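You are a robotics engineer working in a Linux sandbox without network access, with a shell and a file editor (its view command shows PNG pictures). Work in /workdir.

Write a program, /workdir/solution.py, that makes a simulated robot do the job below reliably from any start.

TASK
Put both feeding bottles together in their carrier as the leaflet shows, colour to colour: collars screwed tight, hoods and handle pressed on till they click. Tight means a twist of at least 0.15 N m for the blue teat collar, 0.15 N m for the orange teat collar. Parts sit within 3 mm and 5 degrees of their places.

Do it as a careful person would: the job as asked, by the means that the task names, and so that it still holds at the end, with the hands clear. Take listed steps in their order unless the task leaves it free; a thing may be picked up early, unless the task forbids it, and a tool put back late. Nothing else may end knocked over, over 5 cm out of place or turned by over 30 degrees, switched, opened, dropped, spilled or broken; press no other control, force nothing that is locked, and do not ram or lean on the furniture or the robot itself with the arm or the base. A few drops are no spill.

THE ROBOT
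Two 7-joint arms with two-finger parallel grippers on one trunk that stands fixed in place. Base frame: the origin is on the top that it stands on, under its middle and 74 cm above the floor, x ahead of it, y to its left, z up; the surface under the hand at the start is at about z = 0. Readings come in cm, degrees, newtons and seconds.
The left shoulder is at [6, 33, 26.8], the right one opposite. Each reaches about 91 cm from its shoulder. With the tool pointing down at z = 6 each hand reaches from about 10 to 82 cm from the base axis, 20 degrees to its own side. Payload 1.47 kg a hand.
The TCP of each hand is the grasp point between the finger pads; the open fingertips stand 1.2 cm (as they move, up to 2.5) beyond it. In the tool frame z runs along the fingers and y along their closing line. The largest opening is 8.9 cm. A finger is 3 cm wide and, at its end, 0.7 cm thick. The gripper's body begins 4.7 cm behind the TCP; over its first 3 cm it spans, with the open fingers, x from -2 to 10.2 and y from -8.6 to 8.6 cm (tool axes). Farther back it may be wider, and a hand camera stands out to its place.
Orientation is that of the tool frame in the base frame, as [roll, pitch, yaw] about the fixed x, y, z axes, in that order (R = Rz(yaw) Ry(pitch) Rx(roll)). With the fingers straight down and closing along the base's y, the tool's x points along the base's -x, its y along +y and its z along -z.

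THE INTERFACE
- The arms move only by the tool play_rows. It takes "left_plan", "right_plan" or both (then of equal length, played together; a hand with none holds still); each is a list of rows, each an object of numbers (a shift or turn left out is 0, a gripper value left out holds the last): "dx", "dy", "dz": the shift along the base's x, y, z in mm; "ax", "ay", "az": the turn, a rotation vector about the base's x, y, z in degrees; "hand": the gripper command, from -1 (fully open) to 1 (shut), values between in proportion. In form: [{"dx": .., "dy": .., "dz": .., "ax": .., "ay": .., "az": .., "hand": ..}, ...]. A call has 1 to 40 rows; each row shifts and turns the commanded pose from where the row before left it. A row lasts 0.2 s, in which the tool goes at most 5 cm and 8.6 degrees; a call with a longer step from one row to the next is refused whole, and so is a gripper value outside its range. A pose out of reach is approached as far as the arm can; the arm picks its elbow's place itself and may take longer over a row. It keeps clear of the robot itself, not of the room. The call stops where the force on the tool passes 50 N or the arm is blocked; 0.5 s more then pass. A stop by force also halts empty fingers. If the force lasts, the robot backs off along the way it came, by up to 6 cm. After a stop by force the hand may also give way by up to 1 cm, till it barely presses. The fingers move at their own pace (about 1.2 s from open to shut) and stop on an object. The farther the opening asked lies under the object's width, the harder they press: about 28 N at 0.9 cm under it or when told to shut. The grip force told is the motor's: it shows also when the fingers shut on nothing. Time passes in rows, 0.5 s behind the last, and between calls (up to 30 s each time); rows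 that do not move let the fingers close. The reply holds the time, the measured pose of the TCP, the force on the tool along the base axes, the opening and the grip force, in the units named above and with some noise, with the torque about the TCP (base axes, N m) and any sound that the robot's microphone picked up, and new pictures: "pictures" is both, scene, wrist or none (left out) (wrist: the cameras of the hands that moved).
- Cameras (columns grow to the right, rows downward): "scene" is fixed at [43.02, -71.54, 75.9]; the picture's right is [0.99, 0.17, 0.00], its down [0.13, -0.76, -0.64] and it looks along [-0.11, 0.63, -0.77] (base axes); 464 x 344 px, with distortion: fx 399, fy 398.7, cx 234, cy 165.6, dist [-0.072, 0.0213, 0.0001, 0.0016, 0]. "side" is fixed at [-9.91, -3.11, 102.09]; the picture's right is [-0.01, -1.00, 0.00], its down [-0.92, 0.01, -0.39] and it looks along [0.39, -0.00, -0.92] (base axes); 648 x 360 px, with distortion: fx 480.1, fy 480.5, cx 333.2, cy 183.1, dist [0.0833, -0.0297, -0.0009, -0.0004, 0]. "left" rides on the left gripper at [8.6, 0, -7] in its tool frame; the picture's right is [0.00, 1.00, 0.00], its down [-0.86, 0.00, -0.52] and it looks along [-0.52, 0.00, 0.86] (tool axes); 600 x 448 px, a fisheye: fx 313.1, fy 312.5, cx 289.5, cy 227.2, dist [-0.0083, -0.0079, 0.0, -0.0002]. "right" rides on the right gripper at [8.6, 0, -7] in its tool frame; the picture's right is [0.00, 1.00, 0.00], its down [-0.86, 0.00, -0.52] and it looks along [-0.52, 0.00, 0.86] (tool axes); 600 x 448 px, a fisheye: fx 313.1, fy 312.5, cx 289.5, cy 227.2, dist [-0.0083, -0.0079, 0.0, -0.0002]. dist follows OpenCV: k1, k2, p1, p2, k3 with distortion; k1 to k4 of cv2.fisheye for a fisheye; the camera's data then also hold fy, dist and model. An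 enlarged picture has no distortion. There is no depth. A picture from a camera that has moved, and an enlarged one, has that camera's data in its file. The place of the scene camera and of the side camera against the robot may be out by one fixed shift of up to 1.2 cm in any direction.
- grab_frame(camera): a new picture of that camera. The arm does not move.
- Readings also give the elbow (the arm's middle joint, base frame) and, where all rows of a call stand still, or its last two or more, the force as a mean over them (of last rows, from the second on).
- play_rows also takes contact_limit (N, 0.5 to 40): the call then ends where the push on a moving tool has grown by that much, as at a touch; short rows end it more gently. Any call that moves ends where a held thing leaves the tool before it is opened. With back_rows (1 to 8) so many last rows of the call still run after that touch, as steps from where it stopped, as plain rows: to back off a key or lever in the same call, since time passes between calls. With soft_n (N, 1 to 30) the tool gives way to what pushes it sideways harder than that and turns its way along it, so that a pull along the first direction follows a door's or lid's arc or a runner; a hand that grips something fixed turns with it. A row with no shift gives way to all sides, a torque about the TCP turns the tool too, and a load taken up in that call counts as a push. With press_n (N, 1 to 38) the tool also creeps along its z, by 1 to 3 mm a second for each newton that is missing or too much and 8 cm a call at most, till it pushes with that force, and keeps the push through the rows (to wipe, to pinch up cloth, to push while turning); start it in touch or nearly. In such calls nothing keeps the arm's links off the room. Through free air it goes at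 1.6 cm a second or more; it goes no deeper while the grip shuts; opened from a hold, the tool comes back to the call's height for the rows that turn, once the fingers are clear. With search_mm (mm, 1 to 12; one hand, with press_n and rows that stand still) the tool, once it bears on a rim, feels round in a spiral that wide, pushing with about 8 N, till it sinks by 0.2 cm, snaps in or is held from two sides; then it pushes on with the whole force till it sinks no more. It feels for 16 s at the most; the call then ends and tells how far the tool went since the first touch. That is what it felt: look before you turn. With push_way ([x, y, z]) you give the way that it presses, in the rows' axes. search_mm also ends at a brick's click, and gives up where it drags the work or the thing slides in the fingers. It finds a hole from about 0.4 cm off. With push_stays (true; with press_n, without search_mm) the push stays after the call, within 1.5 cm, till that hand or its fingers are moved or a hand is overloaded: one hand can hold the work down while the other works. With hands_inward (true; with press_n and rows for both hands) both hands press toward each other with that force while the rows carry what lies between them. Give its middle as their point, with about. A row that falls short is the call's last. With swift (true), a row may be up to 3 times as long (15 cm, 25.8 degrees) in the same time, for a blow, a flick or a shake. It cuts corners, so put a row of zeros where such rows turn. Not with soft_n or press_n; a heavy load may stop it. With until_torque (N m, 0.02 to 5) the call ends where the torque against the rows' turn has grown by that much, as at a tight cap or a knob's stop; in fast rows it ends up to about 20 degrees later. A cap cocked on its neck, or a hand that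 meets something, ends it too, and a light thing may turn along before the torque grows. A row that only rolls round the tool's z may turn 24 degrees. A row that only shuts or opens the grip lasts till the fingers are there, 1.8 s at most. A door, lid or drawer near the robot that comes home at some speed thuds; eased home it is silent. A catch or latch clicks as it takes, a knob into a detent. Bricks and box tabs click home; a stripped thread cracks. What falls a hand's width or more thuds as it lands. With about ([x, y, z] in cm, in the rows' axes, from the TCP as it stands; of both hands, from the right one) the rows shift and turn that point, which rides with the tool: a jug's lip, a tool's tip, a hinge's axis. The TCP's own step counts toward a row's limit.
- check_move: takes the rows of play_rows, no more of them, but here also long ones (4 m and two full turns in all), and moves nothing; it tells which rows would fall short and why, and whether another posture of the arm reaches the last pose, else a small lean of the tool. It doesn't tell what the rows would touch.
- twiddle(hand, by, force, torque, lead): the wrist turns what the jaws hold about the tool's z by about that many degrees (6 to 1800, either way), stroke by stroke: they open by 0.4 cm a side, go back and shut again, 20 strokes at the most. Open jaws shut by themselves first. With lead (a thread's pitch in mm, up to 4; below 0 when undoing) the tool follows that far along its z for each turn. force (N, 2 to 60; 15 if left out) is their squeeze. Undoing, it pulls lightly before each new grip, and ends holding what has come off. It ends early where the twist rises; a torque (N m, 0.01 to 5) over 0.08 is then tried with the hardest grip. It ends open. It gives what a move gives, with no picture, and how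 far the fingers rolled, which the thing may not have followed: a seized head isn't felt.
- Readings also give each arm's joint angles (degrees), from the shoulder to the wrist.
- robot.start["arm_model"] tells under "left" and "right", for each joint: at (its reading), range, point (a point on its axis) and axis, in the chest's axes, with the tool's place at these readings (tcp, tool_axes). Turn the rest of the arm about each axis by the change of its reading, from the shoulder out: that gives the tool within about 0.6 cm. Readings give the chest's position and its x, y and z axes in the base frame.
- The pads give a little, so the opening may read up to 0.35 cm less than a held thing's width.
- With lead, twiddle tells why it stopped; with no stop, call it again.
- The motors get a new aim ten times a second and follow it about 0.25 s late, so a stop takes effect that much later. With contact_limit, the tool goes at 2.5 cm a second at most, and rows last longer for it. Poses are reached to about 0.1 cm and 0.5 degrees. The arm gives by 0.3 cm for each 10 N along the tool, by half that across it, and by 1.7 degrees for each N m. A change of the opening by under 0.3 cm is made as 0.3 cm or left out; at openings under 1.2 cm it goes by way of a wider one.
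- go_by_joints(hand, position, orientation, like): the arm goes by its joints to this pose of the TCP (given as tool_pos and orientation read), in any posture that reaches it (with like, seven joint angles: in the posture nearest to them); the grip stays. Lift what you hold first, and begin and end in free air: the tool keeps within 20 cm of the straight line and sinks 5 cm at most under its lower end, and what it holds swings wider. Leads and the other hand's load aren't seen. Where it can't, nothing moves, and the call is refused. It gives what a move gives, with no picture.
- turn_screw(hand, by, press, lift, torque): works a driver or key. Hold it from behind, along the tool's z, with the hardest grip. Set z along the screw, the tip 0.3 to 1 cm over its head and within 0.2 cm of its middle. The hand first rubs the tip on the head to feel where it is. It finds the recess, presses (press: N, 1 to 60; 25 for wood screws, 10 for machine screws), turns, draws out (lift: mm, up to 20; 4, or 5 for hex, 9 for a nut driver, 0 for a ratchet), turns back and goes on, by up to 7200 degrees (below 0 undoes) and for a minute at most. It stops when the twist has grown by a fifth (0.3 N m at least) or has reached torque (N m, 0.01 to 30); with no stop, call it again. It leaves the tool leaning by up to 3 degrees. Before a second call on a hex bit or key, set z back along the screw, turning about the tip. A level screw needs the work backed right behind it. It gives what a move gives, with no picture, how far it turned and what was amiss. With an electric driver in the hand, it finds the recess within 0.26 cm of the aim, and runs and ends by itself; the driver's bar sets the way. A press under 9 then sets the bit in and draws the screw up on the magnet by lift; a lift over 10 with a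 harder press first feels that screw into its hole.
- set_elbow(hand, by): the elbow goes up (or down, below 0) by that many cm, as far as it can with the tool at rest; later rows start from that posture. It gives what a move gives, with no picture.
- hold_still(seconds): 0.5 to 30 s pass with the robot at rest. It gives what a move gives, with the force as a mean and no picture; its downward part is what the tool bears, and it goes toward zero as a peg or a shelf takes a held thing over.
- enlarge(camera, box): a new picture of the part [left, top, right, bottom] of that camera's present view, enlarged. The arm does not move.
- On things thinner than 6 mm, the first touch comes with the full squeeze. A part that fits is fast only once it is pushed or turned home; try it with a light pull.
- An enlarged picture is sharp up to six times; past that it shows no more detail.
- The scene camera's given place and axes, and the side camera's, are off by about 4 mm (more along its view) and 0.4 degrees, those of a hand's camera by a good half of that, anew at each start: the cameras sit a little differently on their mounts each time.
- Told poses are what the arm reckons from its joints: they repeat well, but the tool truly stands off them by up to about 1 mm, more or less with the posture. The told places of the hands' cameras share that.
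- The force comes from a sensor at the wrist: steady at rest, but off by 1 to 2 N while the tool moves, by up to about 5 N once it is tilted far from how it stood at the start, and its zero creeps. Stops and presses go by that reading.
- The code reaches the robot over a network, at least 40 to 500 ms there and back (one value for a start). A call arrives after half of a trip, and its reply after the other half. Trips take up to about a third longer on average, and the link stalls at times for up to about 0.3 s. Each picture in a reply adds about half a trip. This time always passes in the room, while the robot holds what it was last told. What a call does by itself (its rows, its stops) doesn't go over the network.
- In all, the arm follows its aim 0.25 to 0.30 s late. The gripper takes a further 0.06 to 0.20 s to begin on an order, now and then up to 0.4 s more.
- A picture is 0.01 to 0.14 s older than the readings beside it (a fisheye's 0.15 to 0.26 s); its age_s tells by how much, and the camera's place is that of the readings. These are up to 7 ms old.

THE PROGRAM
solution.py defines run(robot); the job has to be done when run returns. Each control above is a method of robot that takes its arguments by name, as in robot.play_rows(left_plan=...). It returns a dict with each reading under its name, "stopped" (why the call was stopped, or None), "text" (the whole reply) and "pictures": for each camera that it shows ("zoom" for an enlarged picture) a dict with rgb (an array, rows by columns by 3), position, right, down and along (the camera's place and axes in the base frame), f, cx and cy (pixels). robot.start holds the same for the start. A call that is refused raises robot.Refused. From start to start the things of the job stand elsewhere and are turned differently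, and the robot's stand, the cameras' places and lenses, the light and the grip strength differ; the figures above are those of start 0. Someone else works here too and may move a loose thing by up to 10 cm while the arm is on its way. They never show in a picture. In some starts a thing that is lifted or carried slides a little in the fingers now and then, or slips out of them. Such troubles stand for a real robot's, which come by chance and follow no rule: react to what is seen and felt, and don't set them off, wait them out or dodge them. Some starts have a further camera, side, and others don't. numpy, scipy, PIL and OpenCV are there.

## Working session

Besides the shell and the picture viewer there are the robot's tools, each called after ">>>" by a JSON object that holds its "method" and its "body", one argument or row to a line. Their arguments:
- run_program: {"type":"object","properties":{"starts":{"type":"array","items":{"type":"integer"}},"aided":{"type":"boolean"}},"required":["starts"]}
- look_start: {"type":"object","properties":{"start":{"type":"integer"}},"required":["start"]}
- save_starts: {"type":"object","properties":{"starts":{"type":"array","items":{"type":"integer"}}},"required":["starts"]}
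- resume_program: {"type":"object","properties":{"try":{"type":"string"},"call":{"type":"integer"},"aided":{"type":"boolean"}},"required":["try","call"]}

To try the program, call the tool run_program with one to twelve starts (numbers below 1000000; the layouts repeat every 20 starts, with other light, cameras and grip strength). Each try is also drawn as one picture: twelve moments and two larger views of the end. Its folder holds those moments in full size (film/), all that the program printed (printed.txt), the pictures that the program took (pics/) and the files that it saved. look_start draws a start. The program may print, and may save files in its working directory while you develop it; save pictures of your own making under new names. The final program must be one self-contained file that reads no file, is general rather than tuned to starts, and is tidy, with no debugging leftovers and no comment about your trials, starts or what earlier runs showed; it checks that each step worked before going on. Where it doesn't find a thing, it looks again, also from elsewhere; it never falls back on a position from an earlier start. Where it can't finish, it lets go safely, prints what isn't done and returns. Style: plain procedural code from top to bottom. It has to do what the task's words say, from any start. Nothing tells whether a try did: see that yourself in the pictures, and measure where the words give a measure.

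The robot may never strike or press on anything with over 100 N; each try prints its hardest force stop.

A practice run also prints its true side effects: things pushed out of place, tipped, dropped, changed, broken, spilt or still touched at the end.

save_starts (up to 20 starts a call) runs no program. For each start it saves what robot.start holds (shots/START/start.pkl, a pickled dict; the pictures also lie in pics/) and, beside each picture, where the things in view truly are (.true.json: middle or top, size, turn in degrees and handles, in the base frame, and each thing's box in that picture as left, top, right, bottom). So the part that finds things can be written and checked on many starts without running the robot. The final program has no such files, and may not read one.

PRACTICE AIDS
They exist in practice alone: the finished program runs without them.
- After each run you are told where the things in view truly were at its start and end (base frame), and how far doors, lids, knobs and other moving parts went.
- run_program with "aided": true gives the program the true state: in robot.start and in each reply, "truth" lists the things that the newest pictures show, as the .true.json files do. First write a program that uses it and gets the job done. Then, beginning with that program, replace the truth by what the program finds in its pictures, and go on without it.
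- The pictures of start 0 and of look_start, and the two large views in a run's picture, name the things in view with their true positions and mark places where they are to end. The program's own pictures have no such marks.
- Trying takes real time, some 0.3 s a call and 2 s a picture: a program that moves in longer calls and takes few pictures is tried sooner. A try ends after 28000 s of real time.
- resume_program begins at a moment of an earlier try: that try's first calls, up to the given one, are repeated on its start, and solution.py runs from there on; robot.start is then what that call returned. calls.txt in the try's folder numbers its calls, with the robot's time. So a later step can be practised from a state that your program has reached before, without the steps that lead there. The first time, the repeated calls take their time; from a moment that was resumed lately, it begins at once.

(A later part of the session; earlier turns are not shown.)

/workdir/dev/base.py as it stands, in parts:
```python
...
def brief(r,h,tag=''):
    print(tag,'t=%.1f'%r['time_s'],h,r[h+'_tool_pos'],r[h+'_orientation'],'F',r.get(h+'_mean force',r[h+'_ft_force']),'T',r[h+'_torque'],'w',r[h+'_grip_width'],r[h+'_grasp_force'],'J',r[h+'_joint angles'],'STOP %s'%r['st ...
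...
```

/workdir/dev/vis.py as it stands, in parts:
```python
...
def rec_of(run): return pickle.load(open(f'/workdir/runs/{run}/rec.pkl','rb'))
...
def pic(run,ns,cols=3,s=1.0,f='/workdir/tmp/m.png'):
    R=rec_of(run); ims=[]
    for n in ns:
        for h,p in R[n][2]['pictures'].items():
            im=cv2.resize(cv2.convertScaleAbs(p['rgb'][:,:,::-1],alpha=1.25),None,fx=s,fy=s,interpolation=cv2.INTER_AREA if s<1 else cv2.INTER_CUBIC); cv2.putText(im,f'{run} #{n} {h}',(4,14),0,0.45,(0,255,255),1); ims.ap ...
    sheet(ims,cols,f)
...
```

```bash
cd /workdir; cat > dev/brief.sh <<'E'
#!/bin/bash
# brief.sh RUN_startS pattern nlines
grep -A${3:-40} -m1 "$2" runs/$1/log.txt | sed -E "s/ Tz[-0-9.]+//; s/ J\[[^]]*\]//; s/stopped in row ([0-9]+) \([a-z ]*\): the force on the tool changed.*/touch r\1/; s/\{'contact_limit': ([0-9]+)\}/cl\1/; s/\{'pictures': '([a-z]+)'\}/PIC/; s/go_by_joints n0/J/; s/ t[0-9]+ / /; s/, /,/g" | cut -c1-${4:-150}
E
chmod +x dev/brief.sh; dev/brief.sh 022_start45 "^DROP C orange teat" 62
```

```text
DROP C orange teat [ 39. -23.  21.] [('teat',[34.0,-5.1,13.4],0),('teat',[39.3,-28.6,1.5],108)]
<< put_in(right orange teat) -> False 
  #146 r n2  p[38.99,-23.2,21.07] o[0.0,0.2] F[-0.3,-0.5,0.2] w4.25/0  
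  #147 r n2  p[39.0,-23.18,22.05] o[0.0,0.2] F[-0.3,-0.6,0.2] w4.25/0  
>> relocate(orange teat [ 38.98 -23.2   21.08] right)
  #148 r J  p[41.86,-22.37,31.03] o[-9.9,16.7] F[0.0,-0.6,0.0] w4.25/0  
  #149 r n1 PIC p[41.85,-22.37,30.98] o[-9.8,16.5] F[0.0,-0.7,-0.1] w4.25/0  
>> fetch(orange teat)
 = choose_grasp(orange teat) -> (right,0.00,-75) 
  #150 r n1  p[41.85,-22.37,30.98] o[-9.8,16.5] F[-0.0,-0.7,-0.0] w5.04/0  
  #151 r J  p[40.1,-29.23,10.96] o[34.2,-33.5] F[0.0,-0.3,-0.2] w5.04/0  
  #152 r n2  p[40.08,-29.09,9.0] o[33.9,-33.3] F[-0.4,-0.3,-0.1] w5.04/0  
  #153 r n1 PIC p[40.08,-29.09,8.99] o[33.8,-33.3] F[-0.4,-0.3,-0.1] w5.04/0  
 = locate_part(orange teat) -> True ERR teat 0.04 -0.16 0.06 tilt 109/108
  #154 r n2  p[40.2,-29.34,7.71] o[33.8,-33.8] F[-0.5,-0.3,0.2] w5.04/0  
  #155 r n12 cl5 p[40.19,-29.34,3.64] o[34.2,-34.1] F[-0.5,-0.2,-0.3] w5.04/0  
  #156 r n1 PIC p[40.2,-29.35,3.66] o[34.1,-34.1] F[-0.4,-0.2,-0.2] w5.04/0  
 = locate_part(orange teat) -> False ERR teat 0.04 -0.16 0.06 tilt 109/108
  #157 r n2  p[40.21,-29.36,3.68] o[34.2,-34.1] F[-0.5,-0.2,0.0] w2.36/9  
  #158 r n1 PIC p[40.22,-29.35,3.68] o[34.2,-34.1] F[-0.6,-0.3,0.0] w2.36/8  
  #159 r n4  p[40.2,-29.36,5.62] o[34.1,-34.1] F[-0.5,-0.1,-0.2] w2.36/8  
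<< fetch(orange teat) -> right 
>> put_in(right orange teat)
>> aim(right orange teat)
  #160 r n5  p[40.14,-29.32,20.1] o[34.0,-34.1] F[-0.4,-0.4,-0.3] w2.36/8  
  #161 r J  p[44.48,-8.25,20.02] o[-74.6,-101.4] F[0.3,0.1,0.1] w2.36/8  
  #162 r n2  p[44.41,-8.29,17.26] o[-75.1,-99.2] F[0.1,-0.2,-0.3] w2.36/8  
  #163 r n1 PIC p[44.42,-8.3,17.28] o[-75.0,-99.2] F[0.1,-0.1,-0.4] w2.36/8  
 = measure_grip(orange teat) -> (0.35,0.75) ERR teat 0.03 -0.03 -0.12 tilt 2/1
 = locate_carrier() -> False ERR carrier 0.11 0.04 -0.00 tilt 0/0
>> relocate(carrier [39.11 -7.96 -0.  ] right)
  #164 r n1  p[44.37,-8.34,19.92] o[-75.0,-98.9] F[-0.1,-0.4,0.3] w2.36/8  
  #165 r J  p[41.47,-6.16,31.04] o[-9.9,37.2] F[-0.2,-0.3,0.0] w2.36/8  
  #166 r n1 PIC p[41.47,-6.15,31.03] o[-10.0,37.1] F[-0.2,-0.3,0.0] w2.36/8  
  #167 r J  p[36.95,-5.93,31.0] o[-10.0,136.9] F[-0.4,-0.3,-0.1] w2.36/8  
  #168 r n1 PIC p[36.97,-5.93,30.99] o[-10.0,137.3] F[-0.3,-0.3,-0.2] w2.36/8  
  #169 r J  p[34.5,-1.41,31.03] o[-9.9,60.3] F[0.0,-0.6,-0.1] w2.36/8  
  #170 r n1 PIC p[34.5,-1.42,31.03] o[-9.9,59.8] F[-0.5,-0.6,0.0] w2.36/8  
  #171 r J  p[34.47,1.46,31.0] o[-10.2,-59.9] F[-0.1,-0.6,-0.3] w2.36/8  
  #172 r n1 PIC p[34.47,1.47,31.01] o[-10.2,-59.8] F[-0.0,-0.6,-0.1] w2.36/8  
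  #173 r J  p[22.11,-11.72,31.02] o[-9.8,130.0] F[0.0,-0.3,0.2] w2.36/8  
  #174 r n1 PIC p[22.11,-11.73,31.01] o[-9.8,129.9] F[-0.0,-0.4,0.2] w2.36/8  
  #175 r J  p[32.34,-18.14,31.12] o[-10.0,37.6] F[0.1,-0.2,0.0] w2.00/0 STOP stopped (right hand): the held thing left the tool; the commanded pose is
  #176 r n1 PIC p[32.3,-18.11,31.1] o[-9.9,37.7] F[0.1,-0.2,0.0] w2.00/0  
  #177 r J  p[30.95,-28.01,31.01] o[-9.8,0.0] F[-0.1,0.1,0.0] w2.00/0  
  #178 r n1 PIC p[30.96,-28.0,31.03] o[-9.9,0.0] F[-0.0,-0.1,0.0] w2.00/0  
  #179 r J  p[22.09,11.77,31.01] o[-10.1,-130.0] F[-0.4,0.0,-0.1] w2.00/0  
  #180 r n1 PIC p[22.11,11.75,31.03] o[-10.0,-130.1] F[-0.4,-0.0,-0.2] w2.00/0  
  #181 r J  p[30.96,28.03,30.97] o[-9.8,-0.1] F[0.1,-0.6,-0.3] w2.00/0  
  #182 r n1 PIC p[30.96,28.02,30.99] o[-9.8,0.0] F[0.1,-0.6,-0.2] w2.00/0  
  #183 go_by_joints REFUSED it found no way there; nothing moved
  #184 r n20  p[40.0,30.52,29.88] o[-12.4,85.9] F[-0.2,-0.1,-0.1] w2.00/0  {'right hand out of reach,approached as far as the arm can': 'row 20 (row 2
  #185 r n2  p[39.99,30.51,29.83] o[-12.3,85.8] F[-0.1,-0.1,0.3] w2.00/0  {'right hand out of reach,approached as far as the arm can': 'row 1 (row 1: 
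  #186 r n1 PIC p[39.99,30.51,29.83] o[-12.3,85.8] F[-0.2,-0.2,0.3] w2.00/0  
  #187 r J  p[32.49,-49.52,31.06] o[-9.9,-30.1] F[-0.2,-0.4,0.4] w2.00/0  
  #188 r n1 PIC p[32.54,-49.5,31.06] o[-9.8,-30.0] F[-0.0,-0.3,0.2] w2.00/0  
  #189 go_by_joints REFUSED it found no way there; nothing moved
  #190 r n40  p[35.07,37.08,28.88] o[-16.9,25.3] F[22.4,-24.7,2.7] w2.00/0  
  #191 r n3  p[35.23,38.13,29.29] o[-17.6,25.7] F[16.9,-38.2,-0.8] w2.00/0  {'right hand out of reach,approached as far as the arm can': 'row 1 (row 1
  #192 r n5  p[35.22,38.22,29.3] o[-17.7,25.7] F[16.8,-38.3,-0.5] w2.00/0  {'right hand out of reach,approached as far as the arm can': 'row 1 (row 1:
  #193 r n1 PIC p[35.23,38.19,29.31] o[-17.7,25.7] F[17.1,-38.2,-0.6] w2.00/0  
!! relocate(carrier [39.11 -7.96 -0.  ] right) Unfinished('the carrier is nowhere to be seen')
!! aim(right orange teat) Unfinished('the carrier is nowhere to be seen')
```

```bash
cd /workdir; dev/brief.sh 022_start48 "^DROP C orange teat" 215 | grep -v "^  #" | head -110
```

```text
DROP C orange teat [32. -7. 21.] [('teat',[27.3,15.2,13.4],0),('teat',[33.3,-14.2,1.5],108)]
<< put_in(right orange teat) -> False 
>> relocate(orange teat [31.86 -6.79 20.71] right)
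>> fetch(orange teat)
 = choose_grasp(orange teat) -> (left,180.00,55) 
 = locate_part(orange teat) -> False ERR teat -5.37 6.49 -12.24 tilt 109/0
>> relocate(orange teat [23.14 23.5   1.83] left)
>> fetch(orange teat)
 = choose_grasp(orange teat) -> (left,180.00,35) 
 = locate_part(orange teat) -> False ERR teat -1.84 1.42 -12.24 tilt 109/0
>> relocate(orange teat [23.12 16.79  1.83] left)
>> fetch(orange teat)
 = choose_grasp(orange teat) -> (left,360.00,-90) 
 = locate_part(orange teat) -> True ERR teat 0.13 -0.06 0.06 tilt 109/108
>> fetch(orange teat)
 = choose_grasp(orange teat) -> (left,180.00,90) 
 = locate_part(orange teat) -> True ERR teat 0.01 -0.08 0.06 tilt 109/108
 = locate_part(orange teat) -> False ERR teat 0.01 -0.08 0.06 tilt 109/108
>> fetch(orange teat)
 = choose_grasp(orange teat) -> (right,360.00,-90) 
 = locate_part(orange teat) -> False ERR teat 2.31 1.72 0.06 tilt 109/108
>> relocate(orange teat [18.02  3.22  1.83] right)
>> fetch(orange teat)
 = choose_grasp(orange teat) -> (left,-180.00,90) 
 = locate_part(orange teat) -> True ERR teat -0.02 -0.05 0.06 tilt 109/108
 = locate_part(orange teat) -> True ERR teat -0.04 -0.01 0.06 tilt 109/108
<< fetch(orange teat) -> left 
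>> put_in(left orange teat)
>> aim(left orange teat)
 = measure_grip(orange teat) -> (0.13,0.60) ERR teat -0.01 0.08 -0.16 tilt 0/1
 = locate_carrier() -> False ERR carrier -0.12 0.64 -0.00 tilt 0/0
>> relocate(carrier [27.78  9.64 -0.  ] left)
 = measure_grip(orange teat) -> (0.22,0.61) ERR teat 0.05 0.09 0.07 tilt 1/1
 = locate_carrier() -> True ERR carrier -0.06 -0.13 -0.00 tilt 0/0
 = locate_stack(orange) -> 0.75 ERR bottle -0.06 -0.02 -0.00 tilt 0/0
<< aim(left orange teat) -> 250 
<< put_in(left orange teat) -> True 
 = locate_carrier() -> True ERR carrier -0.24 0.10 -0.00 tilt 0/0
 = locate_stack(orange) -> 0.89 ERR bottle -0.11 0.22 -0.00 tilt 0/0
 = measure_seat(orange teat) -> (True,<[28.31  3.43 11.3 ] l1.2 h-75>,0.86) ERR teat -0.09 0.23 -0.05 tilt 0/0
<< fit_part(orange teat) -> left 
>> fit_part(blue collar)
>> fetch(blue collar)
 = choose_grasp(blue collar) -> (right,0,15) 
 = locate_part(blue collar) -> True ERR collar -0.06 0.01 0.00 tilt 0/0
 = locate_part(blue collar) -> True ERR collar -0.15 0.02 0.00 tilt 0/0
<< fetch(blue collar) -> right 
>> put_in(right blue collar)
>> aim(right blue collar)
 = measure_grip(blue collar) -> (0.09,0.89) ERR collar 0.12 0.04 -0.04 tilt 0/0
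 = locate_carrier() -> True ERR carrier 0.02 -0.05 -0.00 tilt 0/0
 = locate_stack(blue) -> 0.12 ERR bottle 4.96 5.64 1.90 tilt 0/73
 = measure_grip(blue collar) -> (0.07,0.89) ERR collar 0.09 0.01 -0.00 tilt 0/0
 = locate_carrier() -> True ERR carrier 0.00 -0.04 -0.00 tilt 0/0
 = locate_stack(blue) -> 0.13 ERR bottle 4.97 5.65 1.90 tilt 0/73
<< aim(right blue collar) -> 170 
DROP E blue collar [27. 15. 20.] [('blue teat collar',[27.6,14.5,3.1],51)]
<< put_in(right blue collar) -> False 
 = locate_carrier() -> True ERR carrier 0.03 -0.03 -0.00 tilt 0/0
 = locate_stack(blue) -> 0.29 ERR bottle 5.28 6.16 2.00 tilt 0/75
 = measure_seat(blue collar) -> (False,<[27.68 14.56 10.94] l0.1 h0>,0.12) ERR collar 0.07 0.05 8.60 tilt 0/51
>> relocate(blue collar [27.49 14.59 19.63] right)
>> fetch(blue collar)
 = choose_grasp(blue collar) -> (left,180.00,90) 
 = locate_part(blue collar) -> False ERR collar -7.69 -8.73 -0.72 tilt 90/51
>> relocate(blue collar [18.72  5.65  2.38] left)
>> fetch(blue collar)
 = choose_grasp(blue collar) -> (left,180.00,75) 
 = locate_part(blue collar) -> False ERR collar -8.58 -8.81 -0.72 tilt 90/51
>> relocate(blue collar [19.98  6.42  2.38] left)
>> fetch(blue collar)
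 = choose_grasp(blue collar) -> (left,180.00,75) 
 = locate_part(blue collar) -> False ERR collar -8.52 -9.03 -0.72 tilt 90/51
>> relocate(blue collar [19.96  6.29  2.38] left)
>> fetch(blue collar)
 = choose_grasp(blue collar) -> (left,180.00,75) 
 = locate_part(blue collar) -> False ERR collar -8.56 -8.92 -0.72 tilt 90/51
>> relocate(blue collar [19.9   6.41  2.38] left)
>> fetch(blue collar)
 = choose_grasp(blue collar) -> (left,180.00,75) 
```

```bash
cd /workdir; dev/brief.sh 022_start48 "choose_grasp(orange teat) -> (left,360.00,-90)" 75 135 | cut -c1-135; grep -B3 -A4 REFUSED runs/022_start55/log.txt | cut -c1-170
```

```text
 = choose_grasp(orange teat) -> (left,360.00,-90) 
  #208 l J  p[19.95,4.59,19.94] o[19.0,35.2] F[-0.2,-0.3,-0.9] w5.12/1  
  #209 l n5  p[20.07,4.65,8.58] o[19.0,34.9] F[0.3,0.0,-0.7] w5.12/1  
  #210 l n1 PIC p[20.07,4.65,8.6] o[19.0,34.9] F[0.3,0.0,-0.8] w5.12/1  
 = locate_part(orange teat) -> True ERR teat 0.13 -0.06 0.06 tilt 109/108
  #211 l n2  p[20.1,4.62,7.31] o[19.0,34.9] F[0.2,0.3,-0.5] w5.12/1  
  #212 l n12 cl5 p[20.16,4.61,7.05] o[18.9,34.9] F[0.3,0.1,0.1] w5.12/1 STOP touch r3
>> fetch(orange teat)
 = choose_grasp(orange teat) -> (left,180.00,90) 
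  #213 l n4  p[20.12,4.7,20.02] o[18.8,34.6] F[0.6,-0.3,-0.4] w5.12/0  
  #214 l J  p[20.1,4.64,20.03] o[-19.1,-145.4] F[0.5,-0.1,-0.3] w5.12/1  
  #215 l n5  p[20.2,4.64,8.43] o[-19.0,-145.2] F[0.2,0.1,-0.2] w5.12/1  
  #216 l n1 PIC p[20.21,4.64,8.45] o[-18.9,-145.2] F[0.2,0.0,-0.3] w5.12/1  
 = locate_part(orange teat) -> True ERR teat 0.01 -0.08 0.06 tilt 109/108
  #217 l n2  p[20.05,4.66,7.32] o[-18.9,-145.2] F[0.1,0.0,-0.7] w5.12/1  
  #218 l n12 cl5 p[20.05,4.64,3.2] o[-18.9,-145.7] F[0.6,-0.1,-0.2] w5.08/0  
  #219 l n1 PIC p[20.03,4.64,3.18] o[-18.9,-145.7] F[0.6,0.0,-0.1] w5.08/0  
 = locate_part(orange teat) -> False ERR teat 0.01 -0.08 0.06 tilt 109/108
  #220 l n2  p[20.02,4.64,3.18] o[-18.9,-145.7] F[0.6,0.0,0.0] w5.08/22  
  #221 l n2  p[20.02,4.64,3.17] o[-19.0,-145.7] F[0.5,0.1,-0.1] w5.08/0  
>> fetch(orange teat)
 = choose_grasp(orange teat) -> (right,360.00,-90) 
  #222 l n6  p[20.03,4.63,21.51] o[-18.9,-145.7] F[0.3,0.2,-0.4] w5.08/0  
  #223 l J  p[32.96,46.05,31.97] o[0.1,0.1] F[-0.2,-0.1,-0.3] w5.08/0  
  #224 r n1  p[33.0,-46.04,31.98] o[-0.2,-0.1] F[-0.5,-0.1,-0.2] w5.04/0  
  #225 r J  p[19.89,4.61,19.93] o[19.0,34.7] F[-0.6,0.6,-0.3] w5.04/0  
  #226 r n5  p[20.19,4.61,8.58] o[19.0,34.7] F[-0.4,0.5,-0.1] w5.04/0  
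  #227 r n1 PIC p[20.18,4.61,8.6] o[19.0,34.7] F[-0.5,0.5,-0.2] w5.04/0  
 = locate_part(orange teat) -> False ERR teat 2.31 1.72 0.06 tilt 109/108
>> relocate(orange teat [18.02  3.22  1.83] right)
  #228 r n4  p[20.16,4.55,19.96] o[18.9,34.7] F[-0.8,0.7,-0.5] w5.04/0  
  #229 r J  p[18.86,6.04,31.05] o[-9.9,71.8] F[-0.8,-0.6,-0.5] w5.04/0  
  #230 r n1 PIC p[18.91,6.02,31.01] o[-9.9,71.7] F[-0.4,-0.6,-0.3] w5.04/0  
>> fetch(orange teat)
 = choose_grasp(orange teat) -> (left,-180.00,90) 
  #231 r J  p[32.94,-46.06,31.99] o[0.0,-0.1] F[-0.6,-0.1,0.0] w5.04/0  
  #232 l J  p[17.62,2.95,21.53] o[-19.0,-140.9] F[0.3,0.2,-0.4] w5.08/0  
  #233 l n5  p[17.63,3.03,8.49] o[-19.1,-140.7] F[0.5,-0.2,0.0] w5.08/0  
  #234 l n1 PIC p[17.62,3.01,8.5] o[-19.1,-140.8] F[0.4,0.1,-0.0] w5.08/0  
 = locate_part(orange teat) -> True ERR teat -0.02 -0.05 0.06 tilt 109/108
  #235 l n2  p[17.73,2.88,7.33] o[-19.0,-142.4] F[0.2,0.2,-0.2] w5.08/0  
  #236 l n12 cl5 p[17.68,2.89,3.11] o[-19.1,-143.0] F[0.0,0.2,-0.2] w5.08/0  
  #237 l n1 PIC p[17.69,2.89,3.13] o[-19.1,-143.0] F[0.2,0.3,-0.1] w5.08/0  
 = locate_part(orange teat) -> True ERR teat -0.04 -0.01 0.06 tilt 109/108
  #238 l n2  p[17.69,2.89,3.13] o[-19.1,-143.0] F[0.2,0.4,-0.0] w2.40/6  
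  #239 l n1 PIC p[17.69,2.89,3.13] o[-19.1,-143.0] F[0.2,0.4,0.1] w2.40/6  
  #240 l n4  p[17.66,2.93,5.17] o[-19.1,-143.0] F[0.4,0.1,-0.6] w2.36/7  
<< fetch(orange teat) -> left 
>> put_in(left orange teat)
>> aim(left orange teat)
  #241 l n7  p[17.72,2.93,29.03] o[-19.1,-143.0] F[0.5,0.1,-0.2] w2.36/6  
  #242 l J  p[26.76,2.78,28.97] o[89.6,164.7] F[-0.1,-3.3,-0.2] w2.36/6  
  #243 l n5  p[26.75,2.76,16.78] o[89.7,114.1] F[0.1,-3.0,0.1] w2.36/6  
  #244 l n1 PIC p[26.75,2.76,16.79] o[89.7,121.6] F[0.1,-3.2,0.2] w2.36/6  
 = measure_grip(orange teat) -> (0.13,0.60) ERR teat -0.01 0.08 -0.16 tilt 0/1
 = locate_carrier() -> False ERR carrier -0.12 0.64 -0.00 tilt 0/0
>> relocate(carrier [27.78  9.64 -0.  ] left)
  #245 l n4  p[26.74,2.69,30.6] o[89.6,144.3] F[0.3,-3.3,0.3] w2.36/6  
  #246 l J  p[29.82,7.52,31.01] o[-9.9,-46.7] F[-0.3,0.7,-0.5] w2.36/7  
  #247 l n1 PIC p[29.82,7.51,31.02] o[-9.9,-46.8] F[-0.3,0.7,-0.4] w2.36/6  
  #248 l J  p[25.29,8.05,31.03] o[-9.8,-146.8] F[0.2,0.1,0.0] w2.36/6  
  #249 l n1 PIC p[25.28,8.05,31.01] o[-9.8,-147.2] F[0.2,0.1,0.0] w2.36/7  
  #250 l J  p[22.12,11.76,30.99] o[-9.9,-129.8] F[-0.1,0.3,-0.3] w2.36/6  
  #251 l n1 PIC p[22.14,11.75,31.0] o[-9.8,-129.9] F[0.2,0.1,-0.4] w2.36/6  
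  #252 l J  p[34.48,1.4,30.92] o[-9.8,-60.0] F[-0.3,1.0,-0.2] w2.36/6  
  #253 l n1 PIC p[34.48,1.43,30.94] o[-9.9,-60.1] F[-0.3,0.9,-0.2] w2.36/7  
  #254 l J  p[34.47,-1.41,31.0] o[-10.2,59.9] F[-0.3,-0.8,-0.2] w2.36/6  
  #255 l n1 PIC p[34.47,-1.41,31.0] o[-10.2,59.9] F[-0.4,-1.0,-0.2] w2.36/7  
  #256 l J  p[30.94,28.05,30.98] o[-9.9,-0.1] F[-0.1,0.1,-0.2] w2.36/7  
  #257 l n1 PIC p[30.96,28.02,30.99] o[-9.9,-0.1] F[-0.2,0.2,-0.2] w2.36/6  
  #258 go_by_joints REFUSED it found no way there; nothing moved
  #259 l n37  p[27.92,2.08,24.72] o[88.0,-94.6] F[0.7,-5.5,0.2] w2.36/7  {'left hand out of reach,approached as far as the arm can': 'r
  #260 l n4  p[27.44,1.47,16.73] o[89.6,142.4] F[0.7,-5.3,0.3] w2.36/6  
  #261 l n1 PIC p[27.44,1.48,16.75] o[89.6,146.6] F[0.7,-5.2,0.3] w2.36/6  
 = measure_grip(orange teat) -> (0.22,0.61) ERR teat 0.05 0.09 0.07 tilt 1/1
 = locate_carrier() -> True ERR carrier -0.06 -0.13 -0.00 tilt 0/0
>> put_in(left blue vent)
>> aim(left blue vent)
  #119 t268 l n6  p[42.66, 11.58, 26.0] o[-33.8, -84.4] F[-0.8, -0.4, -1.3] Tz0.05 w1.80/25 J[21, -19, -3, 138, 38, 53, -88]  
  #120 go_by_joints REFUSED it found no way there; nothing moved
  #121 t276 l n32  p[17.01, -5.63, 25.96] o[44.3, -130.3] F[-0.2, -0.6, -0.4] Tz0.02 w1.80/25 J[59, 14, 35, 100, -31, 106, -31]  
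  #122 t277 l n2  p[17.04, -5.61, 25.96] o[44.3, -130.2] F[-0.2, -0.6, -0.3] Tz0.02 w1.80/25 J[59, 14, 35, 100, -31, 105, -31]  {'left hand out of reach, approached as fa
  #123 go_by_joints REFUSED it found no way there; nothing moved
  #124 t282 l n16  p[18.01, -5.86, 22.91] o[45.5, -60.2] F[0.2, -0.7, 0.0] Tz-0.02 w1.80/25 J[51, 28, 21, 84, 1, 113, 15]  
  #125 t283 l n1 {'pictures': 'wrist'} p[17.99, -5.83, 22.95] o[45.5, -60.3] F[0.1, -1.0, -0.0] Tz-0.04 w1.80/24 J[51, 27, 21, 84, 1, 113, 15]  
 = measure_grip(blue vent) -> (0.11,0.97) ERR vent -0.03 -0.01 -0.04 tilt 0/1
 = locate_carrier() -> True ERR carrier 0.00 -0.16 -0.00 tilt 0/0
```

```bash
cd /workdir; cat src/b_see.py
```

```text
# ---------------------------------------------------------------- geometry

def unit(v):
    return v / (np.linalg.norm(v, axis=-1, keepdims=True) + 1e-12)


def wrap(degrees):
    return (degrees + 180) % 360 - 180


def heading(v):
    return np.degrees(np.arctan2(v[..., 1], v[..., 0]))


def turn(axis, degrees):
    return Rotation.from_rotvec(unit(np.asarray(axis, float)) * degrees, degrees=True).as_matrix()


def frame_along(axis):
    """The least rotation that takes the vertical to this axis."""
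    swing = np.cross(UP, axis)
    return turn(swing if swing.any() else EYE[0], np.degrees(np.arctan2(np.linalg.norm(swing), axis[2])))


def lean_of(pose):
    return float(np.degrees(np.arccos(np.clip(pose[1][2, 2], -1, 1))))


def upright(x, y, z):
    return np.array([x, y, z], float), EYE


def compose(a, b):
    return a[0] + a[1] @ b[0], a[1] @ b[1]


def inverse(a):
    return -a[1].T @ a[0], a[1].T


def on_axis(pose, height):
    return pose[0] + pose[1][:, 2] * height


def make_shape(outline):
    corners = np.array([c[:2] for c in outline], float)
    radius, height = corners.max(axis=0)
    solid = np.zeros((int(height * 50) + 3, int(radius * 50) + 8), np.uint8)
    cv2.fillPoly(solid, [np.round(corners * 50 + (0, 1)).astype(np.int32)], 1)
    return {"corners": corners, "sharp": [len(c) > 2 for c in outline], "radius": radius, "height": height,
            "solid": cv2.erode(solid, np.ones((3, 3), np.uint8)) > 0}


SHAPES = {name: make_shape(outline) for name, outline in OUTLINES.items()}


def model_of(kind):
    """The bodies that a thing is made of, as (kind, pose in the thing's frame)."""
    if kind != "carrier":
        return [(kind, HOME)]
    return [("plate", HOME), ("boss", HOME)] + [("socket", upright(s * SOCKET_OFFSET, 0, 0)) for s in (-1, 1)]


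def bodies_at(model, pose):
    return [(kind, compose(pose, place)) for kind, place in model]


def finger_reach(width):
    """How far the fingertips stand beyond the TCP at this opening."""
    return float(np.sqrt(5.5 ** 2 - ((width - 1.8) / 2) ** 2) - 3.0)


# ---------------------------------------------------------------- pictures

def project(view, points):
    local = (points - view["eye"]) @ view["axes"]
    across = np.hypot(local[..., 0], local[..., 1]) + 1e-9
    angle = np.arctan2(across, local[..., 2])
    k, a2 = view["dist"], angle ** 2
    scale = angle * (1 + a2 * (k[0] + a2 * (k[1] + a2 * (k[2] + a2 * k[3])))) / across
    return local[..., :2] * scale[..., None] * view["focal"] + view["centre"]


def rays_through(view, pixels):
    flat = (pixels - view["centre"]) / view["focal"]
    bent = np.linalg.norm(flat, axis=-1, keepdims=True)
    angle = bent / (1 + view["dist"][0] * bent ** 2 + view["dist"][1] * bent ** 4)
    return np.concatenate([unit(flat) * np.sin(angle), np.cos(angle)], axis=-1) @ view["axes"].T


def sample(image, pixels):
    """Bilinear values of an image at these pixels; zero outside of it."""
    flat = pixels.reshape(-1, 2).astype(np.float32)
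    grid = np.pad(flat, ((0, -len(flat) % 512), (0, 0))).reshape(-1, 512, 2)
    values = cv2.remap(image, grid, None, cv2.INTER_LINEAR) if len(flat) else np.zeros((0,) + image.shape[2:])
    return values.reshape((-1,) + image.shape[2:])[:len(flat)].reshape(pixels.shape[:-1] + image.shape[2:])


def table_colour(rgb):
    """The median colour of the wooden top, against which all other colours are judged."""
    pixels = cv2.GaussianBlur(rgb.astype(np.float32), (0, 0), 1.0).reshape(-1, 3) + 4
    red, blue = np.log(pixels[:, 0] / pixels[:, 1]), np.log(pixels[:, 2] / pixels[:, 1])
    wood = (red > 0.18) & (red < 0.65) & (blue < -0.2) & (blue > -0.8) & (red - blue > 0.55) & (pixels[:, 0] > 35)
    return np.median(pixels[wood] if wood.any() else pixels, axis=0)


def colour_masks(relative):
    soft = cv2.GaussianBlur(relative, (0, 0), 0.9)
    u, v = np.log(soft[..., 0] / soft[..., 1]), np.log(soft[..., 2] / soft[..., 1])
    masks = {
        "white": np.hypot(u + 0.23, v - 0.31) < 0.13,
        "green": (u < -0.38) & (v < -0.07),
        "tan": (u > -0.24) & (u < -0.045) & (np.abs(v) < 0.14),
        "orange": u > 0.1,
        "blue": (v > 0.4) & (u < -0.3) & (v - u > 0.85),
        "tray": (np.hypot(u + 0.63, v - 0.05) < 0.11) | (np.hypot(u + 0.12, v - 0.7) < 0.12),
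        "wood": (np.abs(u) < 0.08) & (np.abs(v) < 0.16),
    }
    return {name: (mask & (soft.max(axis=2) > 0.3)).astype(np.float32) for name, mask in masks.items()}


def make_view(picture, reference, mount, tool, width):
    """A hand camera's picture with its corrected place, colour masks and edge maps."""
    axes = np.array([picture["right"], picture["down"], picture["along"]], float).T
    relative = ((picture["rgb"].astype(np.float32) + 4) / reference).astype(np.float32)
    mix = np.array([[0.35, 0.4, 0.25], [1.2, -1.2, 0], [0, -0.7, 0.7]], np.float32)
    tones = cv2.GaussianBlur(relative @ mix.T, (0, 0), 0.6)
    gx, gy = (cv2.Sobel(tones, -1, *d, scale=0.125) for d in ((1, 0), (0, 1)))
    xx, yy, xy = (cv2.GaussianBlur((a * b).sum(axis=2), (0, 0), 1.0) for a, b in ((gx, gx), (gy, gy), (gx, gy)))
    eye, axes = compose((np.array(picture["position"], float), axes), mount)
    return {"eye": eye, "axes": axes, "dist": picture["dist"],
            "focal": np.array([picture["f"], picture["fy"]]), "centre": np.array([picture["cx"], picture["cy"]]),
            "tones": tones, "grain": np.dstack([xx - yy, 2 * xy]) / (xx + yy + np.float32(0.004))[..., None],
            "masks": colour_masks(relative), "tool": tool, "width": width}


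def lathe_edges(kind, pose, eye):
    """Points and tangents of the outline and the sharp corners that a round body turns to the eye."""
    shape = SHAPES[kind]
    corners = shape["corners"]
    local = pose[1].T @ (eye - pose[0])
    distance, bearing = np.hypot(local[0], local[1]) + 1e-6, np.arctan2(local[1], local[0])
    spacing = max(0.12, np.linalg.norm(local - UP * shape["height"] / 2) / 110)
    runs = np.diff(corners, axis=0)
    normals = unit(np.c_[runs[:, 1], -runs[:, 0]])
    offsets = normals[:, 1] * (local[2] - corners[:-1, 1]) - normals[:, 0] * corners[:-1, 0]
    radii, heights, angles, slopes = [], [], [], []
    for i, run in enumerate(runs):
        if normals[i, 0] * distance > abs(offsets[i]):
            count = int(np.linalg.norm(run) / spacing)
            along = corners[i] + run * (np.arange(count)[:, None] + 0.5) / max(count, 1)
            for side in (-1, 1):
                radii.append(along[:, 0])
                heights.append(along[:, 1])
                angles.append(np.full(count, side * np.arccos(-offsets[i] / (normals[i, 0] * distance))))
                slopes.append(np.tile([run[0], 0, run[1]], (count, 1)))
        if i and runs[i - 1, 0] * run[1] > runs[i - 1, 1] * run[0]:
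            around = np.arange(0, 2 * np.pi, spacing / corners[i, 0])
            before, after = (normals[j, 0] * distance * np.cos(around) + offsets[j] > 0 for j in (i - 1, i))
            around = around[(before | after) if shape["sharp"][i] else (before != after)]
            radii.append(np.full(len(around), corners[i, 0]))
            heights.append(np.full(len(around), corners[i, 1]))
            angles.append(around)
            slopes.append(np.tile([0, 1, 0], (len(around), 1)))
    radii, heights, angles, slopes = (np.concatenate(a) for a in (radii, heights, angles, slopes))
    c, s = np.cos(angles + bearing), np.sin(angles + bearing)
    tangents = np.c_[slopes[:, 0] * c - slopes[:, 1] * s, slopes[:, 0] * s + slopes[:, 1] * c, slopes[:, 2]]
    return pose[0] + np.c_[radii * c, radii * s, heights] @ pose[1].T, unit(tangents) @ pose[1].T


def plate_edges(pose, eye):
    """Points and tangents of the outline of the carrier's foot plate."""
    around = np.linspace(0, 2 * np.pi, 80, endpoint=False) + 0.04
    along = np.linspace(-SOCKET_OFFSET, SOCKET_OFFSET, 36)
    outward = np.r_[np.c_[np.cos(around), np.sin(around)], [(0, 1)] * 36, [(0, -1)] * 36]
    spine = np.r_[np.sign(np.cos(around)) * SOCKET_OFFSET, along, along]
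    flat = outward * PLATE_RADIUS + np.c_[spine, 0 * spine]
    facing = np.sum(outward * ((pose[1].T @ (eye - pose[0]))[:2] - flat), axis=1) > 0
    points = np.c_[flat, np.where(facing, 0, PLATE_TOP)]
    return pose[0] + points @ pose[1].T, np.c_[-outward[:, 1], outward[:, 0], 0 * spine] @ pose[1].T


def in_sight(view, points, bodies):
    """Which points lie in the picture and behind neither these bodies nor the camera's own gripper."""
    pixels = project(view, points)
    seen = np.all((pixels > 5) & (pixels < np.array(view["tones"].shape[1::-1]) - 6), axis=1)
    seen &= np.linalg.norm((pixels - view["centre"]) / view["focal"], axis=1) < 1.0
    rays = unit(view["eye"] - points)
    for kind, pose in bodies:
        shape = SHAPES[kind]
        size = np.hypot(shape["radius"], shape["height"] / 2)
        start, way = (points - pose[0]) @ pose[1], rays @ pose[1]
        nearest = np.sum((UP * shape["height"] / 2 - start) * way, axis=1)
        near = np.linalg.norm(start + way * nearest[:, None] - UP * shape["height"] / 2, axis=1) < size
        steps = nearest[near, None] + np.arange(-size, size, 0.13)
        path = start[near, None] + way[near, None] * steps[..., None]
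        row = np.clip(np.round(path[..., 2] * 50 + 1).astype(int), 0, shape["solid"].shape[0] - 1)
        column = np.clip(np.round(np.hypot(path[..., 0], path[..., 1]) * 50).astype(int), 0, shape["solid"].shape[1] - 1)
        seen[near] &= ~np.any(shape["solid"][row, column] & (steps > 0.1), axis=1)
    tool = view["tool"]
    eye, local = tool[1].T @ (view["eye"] - tool[0]), (points - tool[0]) @ tool[1]
    half, reach = view["width"] / 2, finger_reach(view["width"])
    for x in (1.6, 0.8, 0.0, -0.8, -1.6):
        share = (eye[0] - x) / np.maximum(eye[0] - local[:, 0], 1e-6)
        y, z = np.abs(eye[1] + share * (local[:, 1] - eye[1])), eye[2] + share * (local[:, 2] - eye[2])
        finger = (y > half - 0.03) & (y < half + 1.4) & (z < reach + 0.1)
        links = (z < reach - 3.8) & (y > half - 1.5)
        seen &= ~((share < 1) & (finger | links | (z < -3.6)))
    return seen


def model_edges(view, model, pose, others):
    """The edge points of a model that the camera can see, with their tangents."""
    bodies = bodies_at(model, pose)
    edges = [lathe_edges(k, p, view["eye"]) if k in SHAPES else plate_edges(p, view["eye"]) for k, p in bodies]
    points, tangents = (np.concatenate(a) for a in zip(*edges))
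    seen = in_sight(view, points, [body for body in bodies + list(others) if body[0] in SHAPES])
    return points[seen], tangents[seen]


def pixel_normals(view, points, tangents):
    pixels = project(view, points)
    along = unit(project(view, points + 0.01 * tangents) - pixels)
    return pixels, np.c_[-along[:, 1], along[:, 0]]


def measure_edges(view, points, tangents, reach):
    """For each model point: the pixels to the picture's edge along its normal, whether there is one,
    and how that distance changes as the point moves."""
    pixels, normals = pixel_normals(view, points, tangents)
    steps = np.arange(-reach - 1, reach + 1.01, 0.5)
    line = pixels[:, None] + normals[:, None] * steps[:, None]
    along = np.c_[normals[:, 1], -normals[:, 0]][:, None]
    tones = sum(sample(view["tones"], line + along * s) for s in (-1.2, 0, 1.2)) / 3
    slope = np.linalg.norm(tones[:, 2:] - tones[:, :-2], axis=2)
    before, middle, after = slope[:, :-2], slope[:, 1:-1], slope[:, 2:]
    peaks = (middle >= before) & (middle > after) & (middle > 0.035)
    worth = peaks * middle / (middle + 0.15) * np.exp(-(steps[2:-2] / reach) ** 2)
    best = np.arange(len(points)), worth.argmax(axis=1)
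    bend = np.minimum(before[best] - 2 * middle[best] + after[best], -1e-6)
    gaps = steps[2:-2][best[1]] + 0.25 * np.clip((before[best] - after[best]) / bend, -1, 1)
    gains = np.stack([np.sum((project(view, points + 0.01 * d) - pixels) * normals, axis=1) * 100 for d in EYE], axis=1)
    return gaps, worth[best] > 0, gains


def motion_rows(points, gains, pivot, basis):
    """How the edge distances change with a shift along, and a turn (radians) about, the basis's axes."""
    return np.c_[gains @ basis, np.cross(points - pivot, gains) @ basis]


def moved(pose, step, pivot, basis):
    spin = Rotation.from_rotvec(basis @ step[3:]).as_matrix()
    return pivot + spin @ (pose[0] - pivot) + basis @ step[:3], spin @ pose[1]


def robust_step(rows, gaps, found, spread, so_far, scale):
    """A least squares step that discounts stray edges and is held toward where the fit began."""
    step = np.zeros(len(spread))
    for _ in range(5):
        weighted = rows.T * (found / (1 + ((gaps - rows @ step) / scale) ** 2))
        step = np.linalg.solve(weighted @ rows + np.diag(spread ** -2.0), weighted @ gaps - so_far / spread ** 2)
    return step


def fit_pose(view, model, pose, spread, others=(), basis=EYE, pivot=None, reaches=(4, 3, 2, 2)):
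    """Draw a pose onto the picture's edges. spread tells how free its three shifts and turns are.
    Returns the pose and the share of its edge points that lie on an edge."""
    spread = np.maximum(np.r_[spread[:3], np.radians(spread[3:])], 1e-5)
    pivot = pose[0] if pivot is None else pivot
    total, support = np.zeros(6), 0.0
    for reach in reaches:
        points, tangents = model_edges(view, model, pose, others)
        if len(points) < 15:
            return pose, 0.0
        gaps, found, gains = measure_edges(view, points, tangents, reach)
        rows = motion_rows(points, gains, pivot, basis)
        step = robust_step(rows, gaps, found, spread, total, reach / 3)
        support = float(np.mean(found & (np.abs(gaps - rows @ step) < 1.0)))
        pose, pivot, total = moved(pose, step, pivot, basis), pivot + basis @ step[:3], total + step
    return pose, support


def slide_onto_edges(view, model, pose, shifts, others=()):
    """The pose under that one of the shifts which lays its outline best along the picture's edges."""
    points, tangents = model_edges(view, model, pose, others)
    if len(points) < 15:
        return pose, 0.0
    pick = slice(None, None, len(points) // 120 + 1)
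    normals = pixel_normals(view, points[pick], tangents[pick])[1]
    doubled = np.c_[normals[:, 0] ** 2 - normals[:, 1] ** 2, 2 * normals[:, 0] * normals[:, 1]]
    scores = np.sum(sample(view["grain"], project(view, points[pick] + shifts[:, None])) * doubled, axis=2).mean(axis=1)
    return (pose[0] + shifts[scores.argmax()], pose[1]), float(scores.max())


def shift_grid(reach, spacing, first=EYE[0], second=EYE[1]):
    steps = np.arange(-reach, reach + 1e-6, spacing)
    return (steps[:, None, None] * first + steps[None, :, None] * second).reshape(-1, 3)


def fit_mount(views, carrier):
    """How a hand's camera truly sits on its mount, from several views of the carrier.
    Returns that correction, the carrier's pose and the least share of edges that agree in a view."""
    model, mount, total = model_of("carrier"), HOME, np.zeros(9)
    spread = np.r_[[0.3] * 3, [0.006] * 3, 2, 2, 0.2]
    for _ in range(3):
        rows, gaps, found = [], [], []
        for view in views:
            eye, axes = compose((view["eye"], view["axes"]), mount)
            view = dict(view, eye=eye, axes=axes)
            alone = slide_onto_edges(view, model, carrier, shift_grid(1.2, 0.08))[0]
            alone = fit_pose(view, model, alone, [0.5, 0.5, 0.5, 1, 1, 3])[0]
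            points, tangents = model_edges(view, model, alone, [])
            gap, hit, gains = measure_edges(view, points, tangents, 2)
            shared = carrier[0] + (points - alone[0]) @ alone[1] @ carrier[1].T
            rows.append(np.c_[-motion_rows(points, gains, eye, axes),
                              motion_rows(points, gains, carrier[0], EYE)[:, [0, 1, 5]]])
            gaps.append(gap + np.sum(gains * (points - shared), axis=1))
            found.append(hit)
        step = robust_step(np.vstack(rows), np.concatenate(gaps), np.concatenate(found), spread, total, 0.8)
        mount = compose(mount, (step[:3], Rotation.from_rotvec(step[3:6]).as_matrix()))
        carrier, total = moved(carrier, np.r_[step[6:8], 0, 0, 0, step[8]], carrier[0], EYE), total + step
    agree = [np.sum(f & (np.abs(g - r @ step) < 1.2)) / max(len(f), 100) for r, g, f in zip(rows, gaps, found)]
    return mount, carrier, min(agree)
```

```bash
cd /workdir; dev/brief.sh 022_start48 "^DROP C orange teat" 32 260 | cut -c1-200; python3 - <<'E'
import sys; sys.path.insert(0,'dev')
from vis import *
R=rec_of('022_start48')
ns=[i for i in range(186,208) if isinstance(R[i][2],dict) and R[i][2].get('pictures') and 'scene' not in R[i][2]['pictures']]
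print(ns); pic('022_start48',ns[:6],3,0.8)
E
```

```text
DROP C orange teat [32. -7. 21.] [('teat',[27.3,15.2,13.4],0),('teat',[33.3,-14.2,1.5],108)]
<< put_in(right orange teat) -> False 
  #190 r n2  p[31.86,-6.79,20.71] o[0.0,0.4] F[-0.5,-0.1,-0.2] w4.24/0  
  #191 r n2  p[31.85,-6.8,21.76] o[0.0,0.4] F[-0.2,-0.2,-0.3] w4.24/0  
>> relocate(orange teat [31.86 -6.79 20.71] right)
  #192 r J  p[33.95,-4.69,31.0] o[-10.1,45.6] F[-0.5,-0.7,-0.3] w4.24/0  
  #193 r n1 PIC p[33.94,-4.69,31.01] o[-10.1,45.4] F[-0.5,-0.5,-0.2] w4.24/0  
>> fetch(orange teat)
 = choose_grasp(orange teat) -> (left,180.00,55) 
  #194 r J  p[32.98,-46.06,31.99] o[-0.2,-0.2] F[-0.4,-0.1,-0.2] w4.24/0  
  #195 l n1  p[32.98,45.99,32.0] o[-0.1,0.0] F[-0.1,-0.6,-0.0] w5.08/0  
  #196 l J  p[21.58,20.6,23.02] o[-53.9,62.1] F[0.0,-3.4,0.5] w5.08/0  
  #197 l n6  p[21.6,20.56,8.48] o[-53.9,62.1] F[-0.2,-3.8,0.2] w5.08/0  
  #198 l n1 PIC p[21.6,20.56,8.5] o[-53.9,62.1] F[-0.2,-3.5,0.3] w5.08/0  
 = locate_part(orange teat) -> False ERR teat -5.37 6.49 -12.24 tilt 109/0
>> relocate(orange teat [23.14 23.5   1.83] left)
  #199 l n4  p[21.54,20.52,21.47] o[-53.7,62.0] F[-0.3,-3.6,-0.1] w5.08/0  
  #200 l J  p[29.58,19.96,31.03] o[-10.1,-29.0] F[-0.6,0.5,-0.2] w5.08/0  
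  #201 l n1 PIC p[29.57,19.95,31.0] o[-10.1,-29.0] F[-0.4,0.3,-0.2] w5.08/0  
>> fetch(orange teat)
 = choose_grasp(orange teat) -> (left,180.00,35) 
  #202 l J  p[25.8,14.76,29.04] o[-73.9,142.9] F[2.1,-5.4,-0.5] w5.08/0  
  #203 l n7  p[25.79,14.72,8.47] o[-74.2,142.7] F[2.0,-5.8,-0.6] w5.12/1  
  #204 l n1 PIC p[25.78,14.73,8.45] o[-74.2,142.7] F[1.8,-5.8,-0.8] w5.12/1  
 = locate_part(orange teat) -> False ERR teat -1.84 1.42 -12.24 tilt 109/0
>> relocate(orange teat [23.12 16.79  1.83] left)
  #205 l n6  p[25.8,14.76,27.58] o[-74.0,142.9] F[1.9,-5.8,-1.1] w5.12/1  
  #206 l J  p[25.58,14.46,30.94] o[-10.1,-43.3] F[-0.4,0.6,-0.6] w5.12/1  {'heard': 'thud,thud'}
  #207 l n1 PIC p[25.59,14.45,31.02] o[-10.1,-43.3] F[-0.4,0.5,-0.6] w5.12/1  
>> fetch(orange teat)
 = choose_grasp(orange teat) -> (left,360.00,-90) 
  #208 l J  p[19.95,4.59,19.94] o[19.0,35.2] F[-0.2,-0.3,-0.9] w5.12/1  
  #209 l n5  p[20.07,4.65,8.58] o[19.0,34.9] F[0.3,0.0,-0.7] w5.12/1  
[193, 198, 201, 204, 207]
```

View /workdir/tmp/m.png

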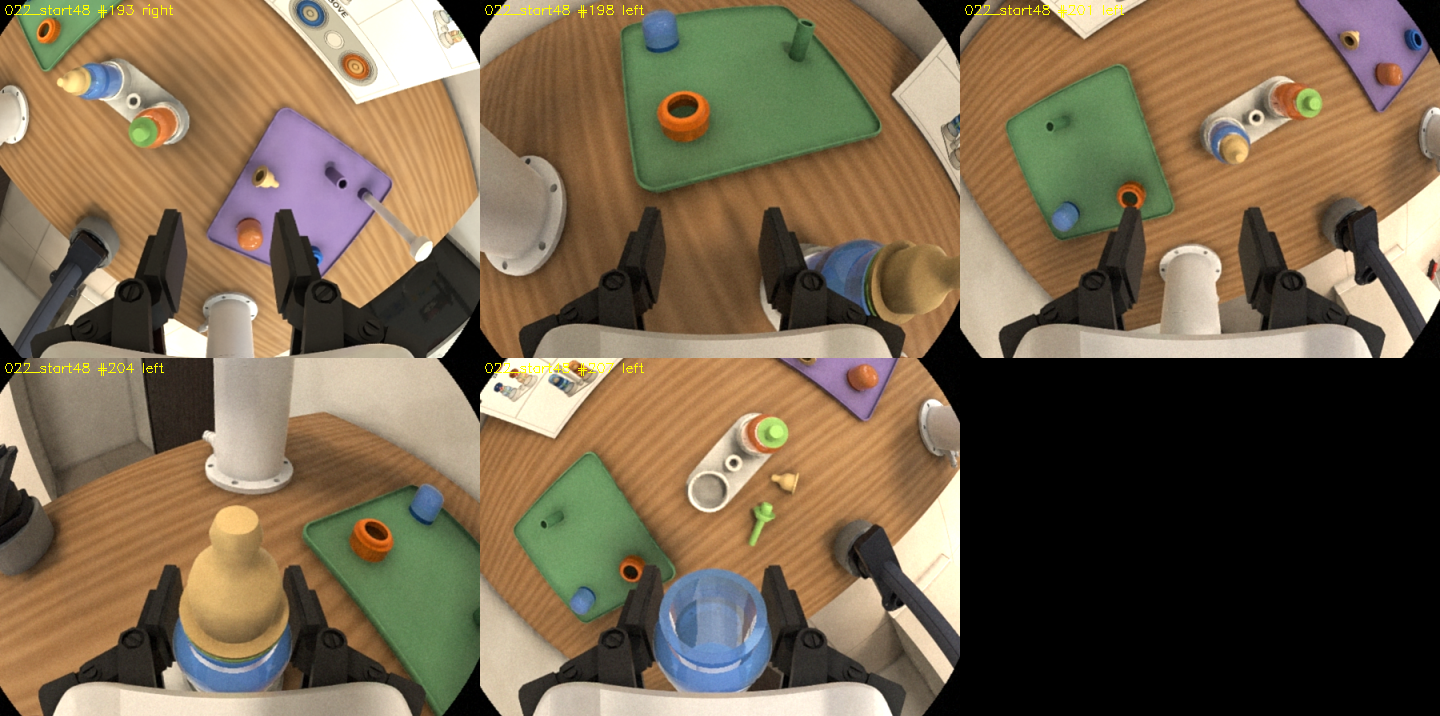

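```bash
cd /workdir; cat > tmp/mv.py <<'E'
import pickle,sys,glob,numpy as np,re
for d in sorted(sum([glob.glob('runs/%s_start*'%a) for a in sys.argv[1:]],[])):
    log=open(d+'/log.txt').read()
    if '>> relocate' not in log: continue
    rec=pickle.load(open(d+'/rec.pkl','rb'))
    ctx={};cur=''
    for l in log.split('\n'):
        if l.startswith('>> f') or l.startswith('>> cal') or l.startswith('>> sur') or l.startswith('>> aim'): cur=l[3:].strip()[:24]
        m=re.match(r'  #(\d+)',l)
        if m: ctx[int(m.group(1))]=cur
    last={}
    for i,(n,k,r) in enumerate(rec):
        if not isinstance(r,dict) or not r.get('truth') or not r.get('pictures'): continue
        for t in r['truth']:
            key=t['name']+('L' if t['centre'][1]>0 else 'R')*(t['name'] in('teat','vent tube'))
            c=np.array(t['centre'])
            if key in last:
                j,p=last[key]
                if abs(c[2]-p[2])<0.06 and 1.5<np.linalg.norm(c-p)<11 and c[2]<10 and c[2]!=5.8 and c[2]!=8.8: print(d[5:],key,p,'->',c,'last seen #%d'%j,ctx.get(j),'now #%d'%i,ctx.get(i),'yaw',t['yaw'])
            last[key]=(i,c)
E
python3 tmp/mv.py 018 019 021
```

```text
018_start2 orange bottle hood [ 28.5 -22.1   2.7] -> [ 27.8 -31.3   2.7] last seen #257 aim(left blue hood) now #266 fetch(orange hood) yaw 79.0
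019_start13 blue bottle hood [20.8 37.7  2.7] -> [26.2 29.7  2.7] last seen #221 aim(left orange collar) now #235 fetch(blue hood) yaw 97.0
019_start15 bottle carrier [22.6 -7.   1.7] -> [ 26.  -12.7   1.7] last seen #9 calibrate(right) now #11 calibrate(right) yaw -23.0
019_start16 orange bottle hood [ 28.5 -29.4   2.7] -> [ 26.8 -35.9   2.7] last seen #251 aim(left blue hood) now #260 fetch(orange hood) yaw 77.0
021_start18 orange teat collar [24.3 30.4  1.6] -> [32.8 33.7  1.6] last seen #193 aim(right blue collar) now #208 fetch(orange collar) yaw 96.0
021_start19 blue bottle hood [26.5 44.4  2.7] -> [29.  35.   2.7] last seen #259 aim(left orange collar) now #275 fetch(blue hood) yaw 88.0
021_start33 teatR [ 31.9 -23.8   2.5] -> [ 27.  -29.9   2.5] last seen #117 aim(left blue teat) now #122 fetch(orange teat) yaw 82.0
```

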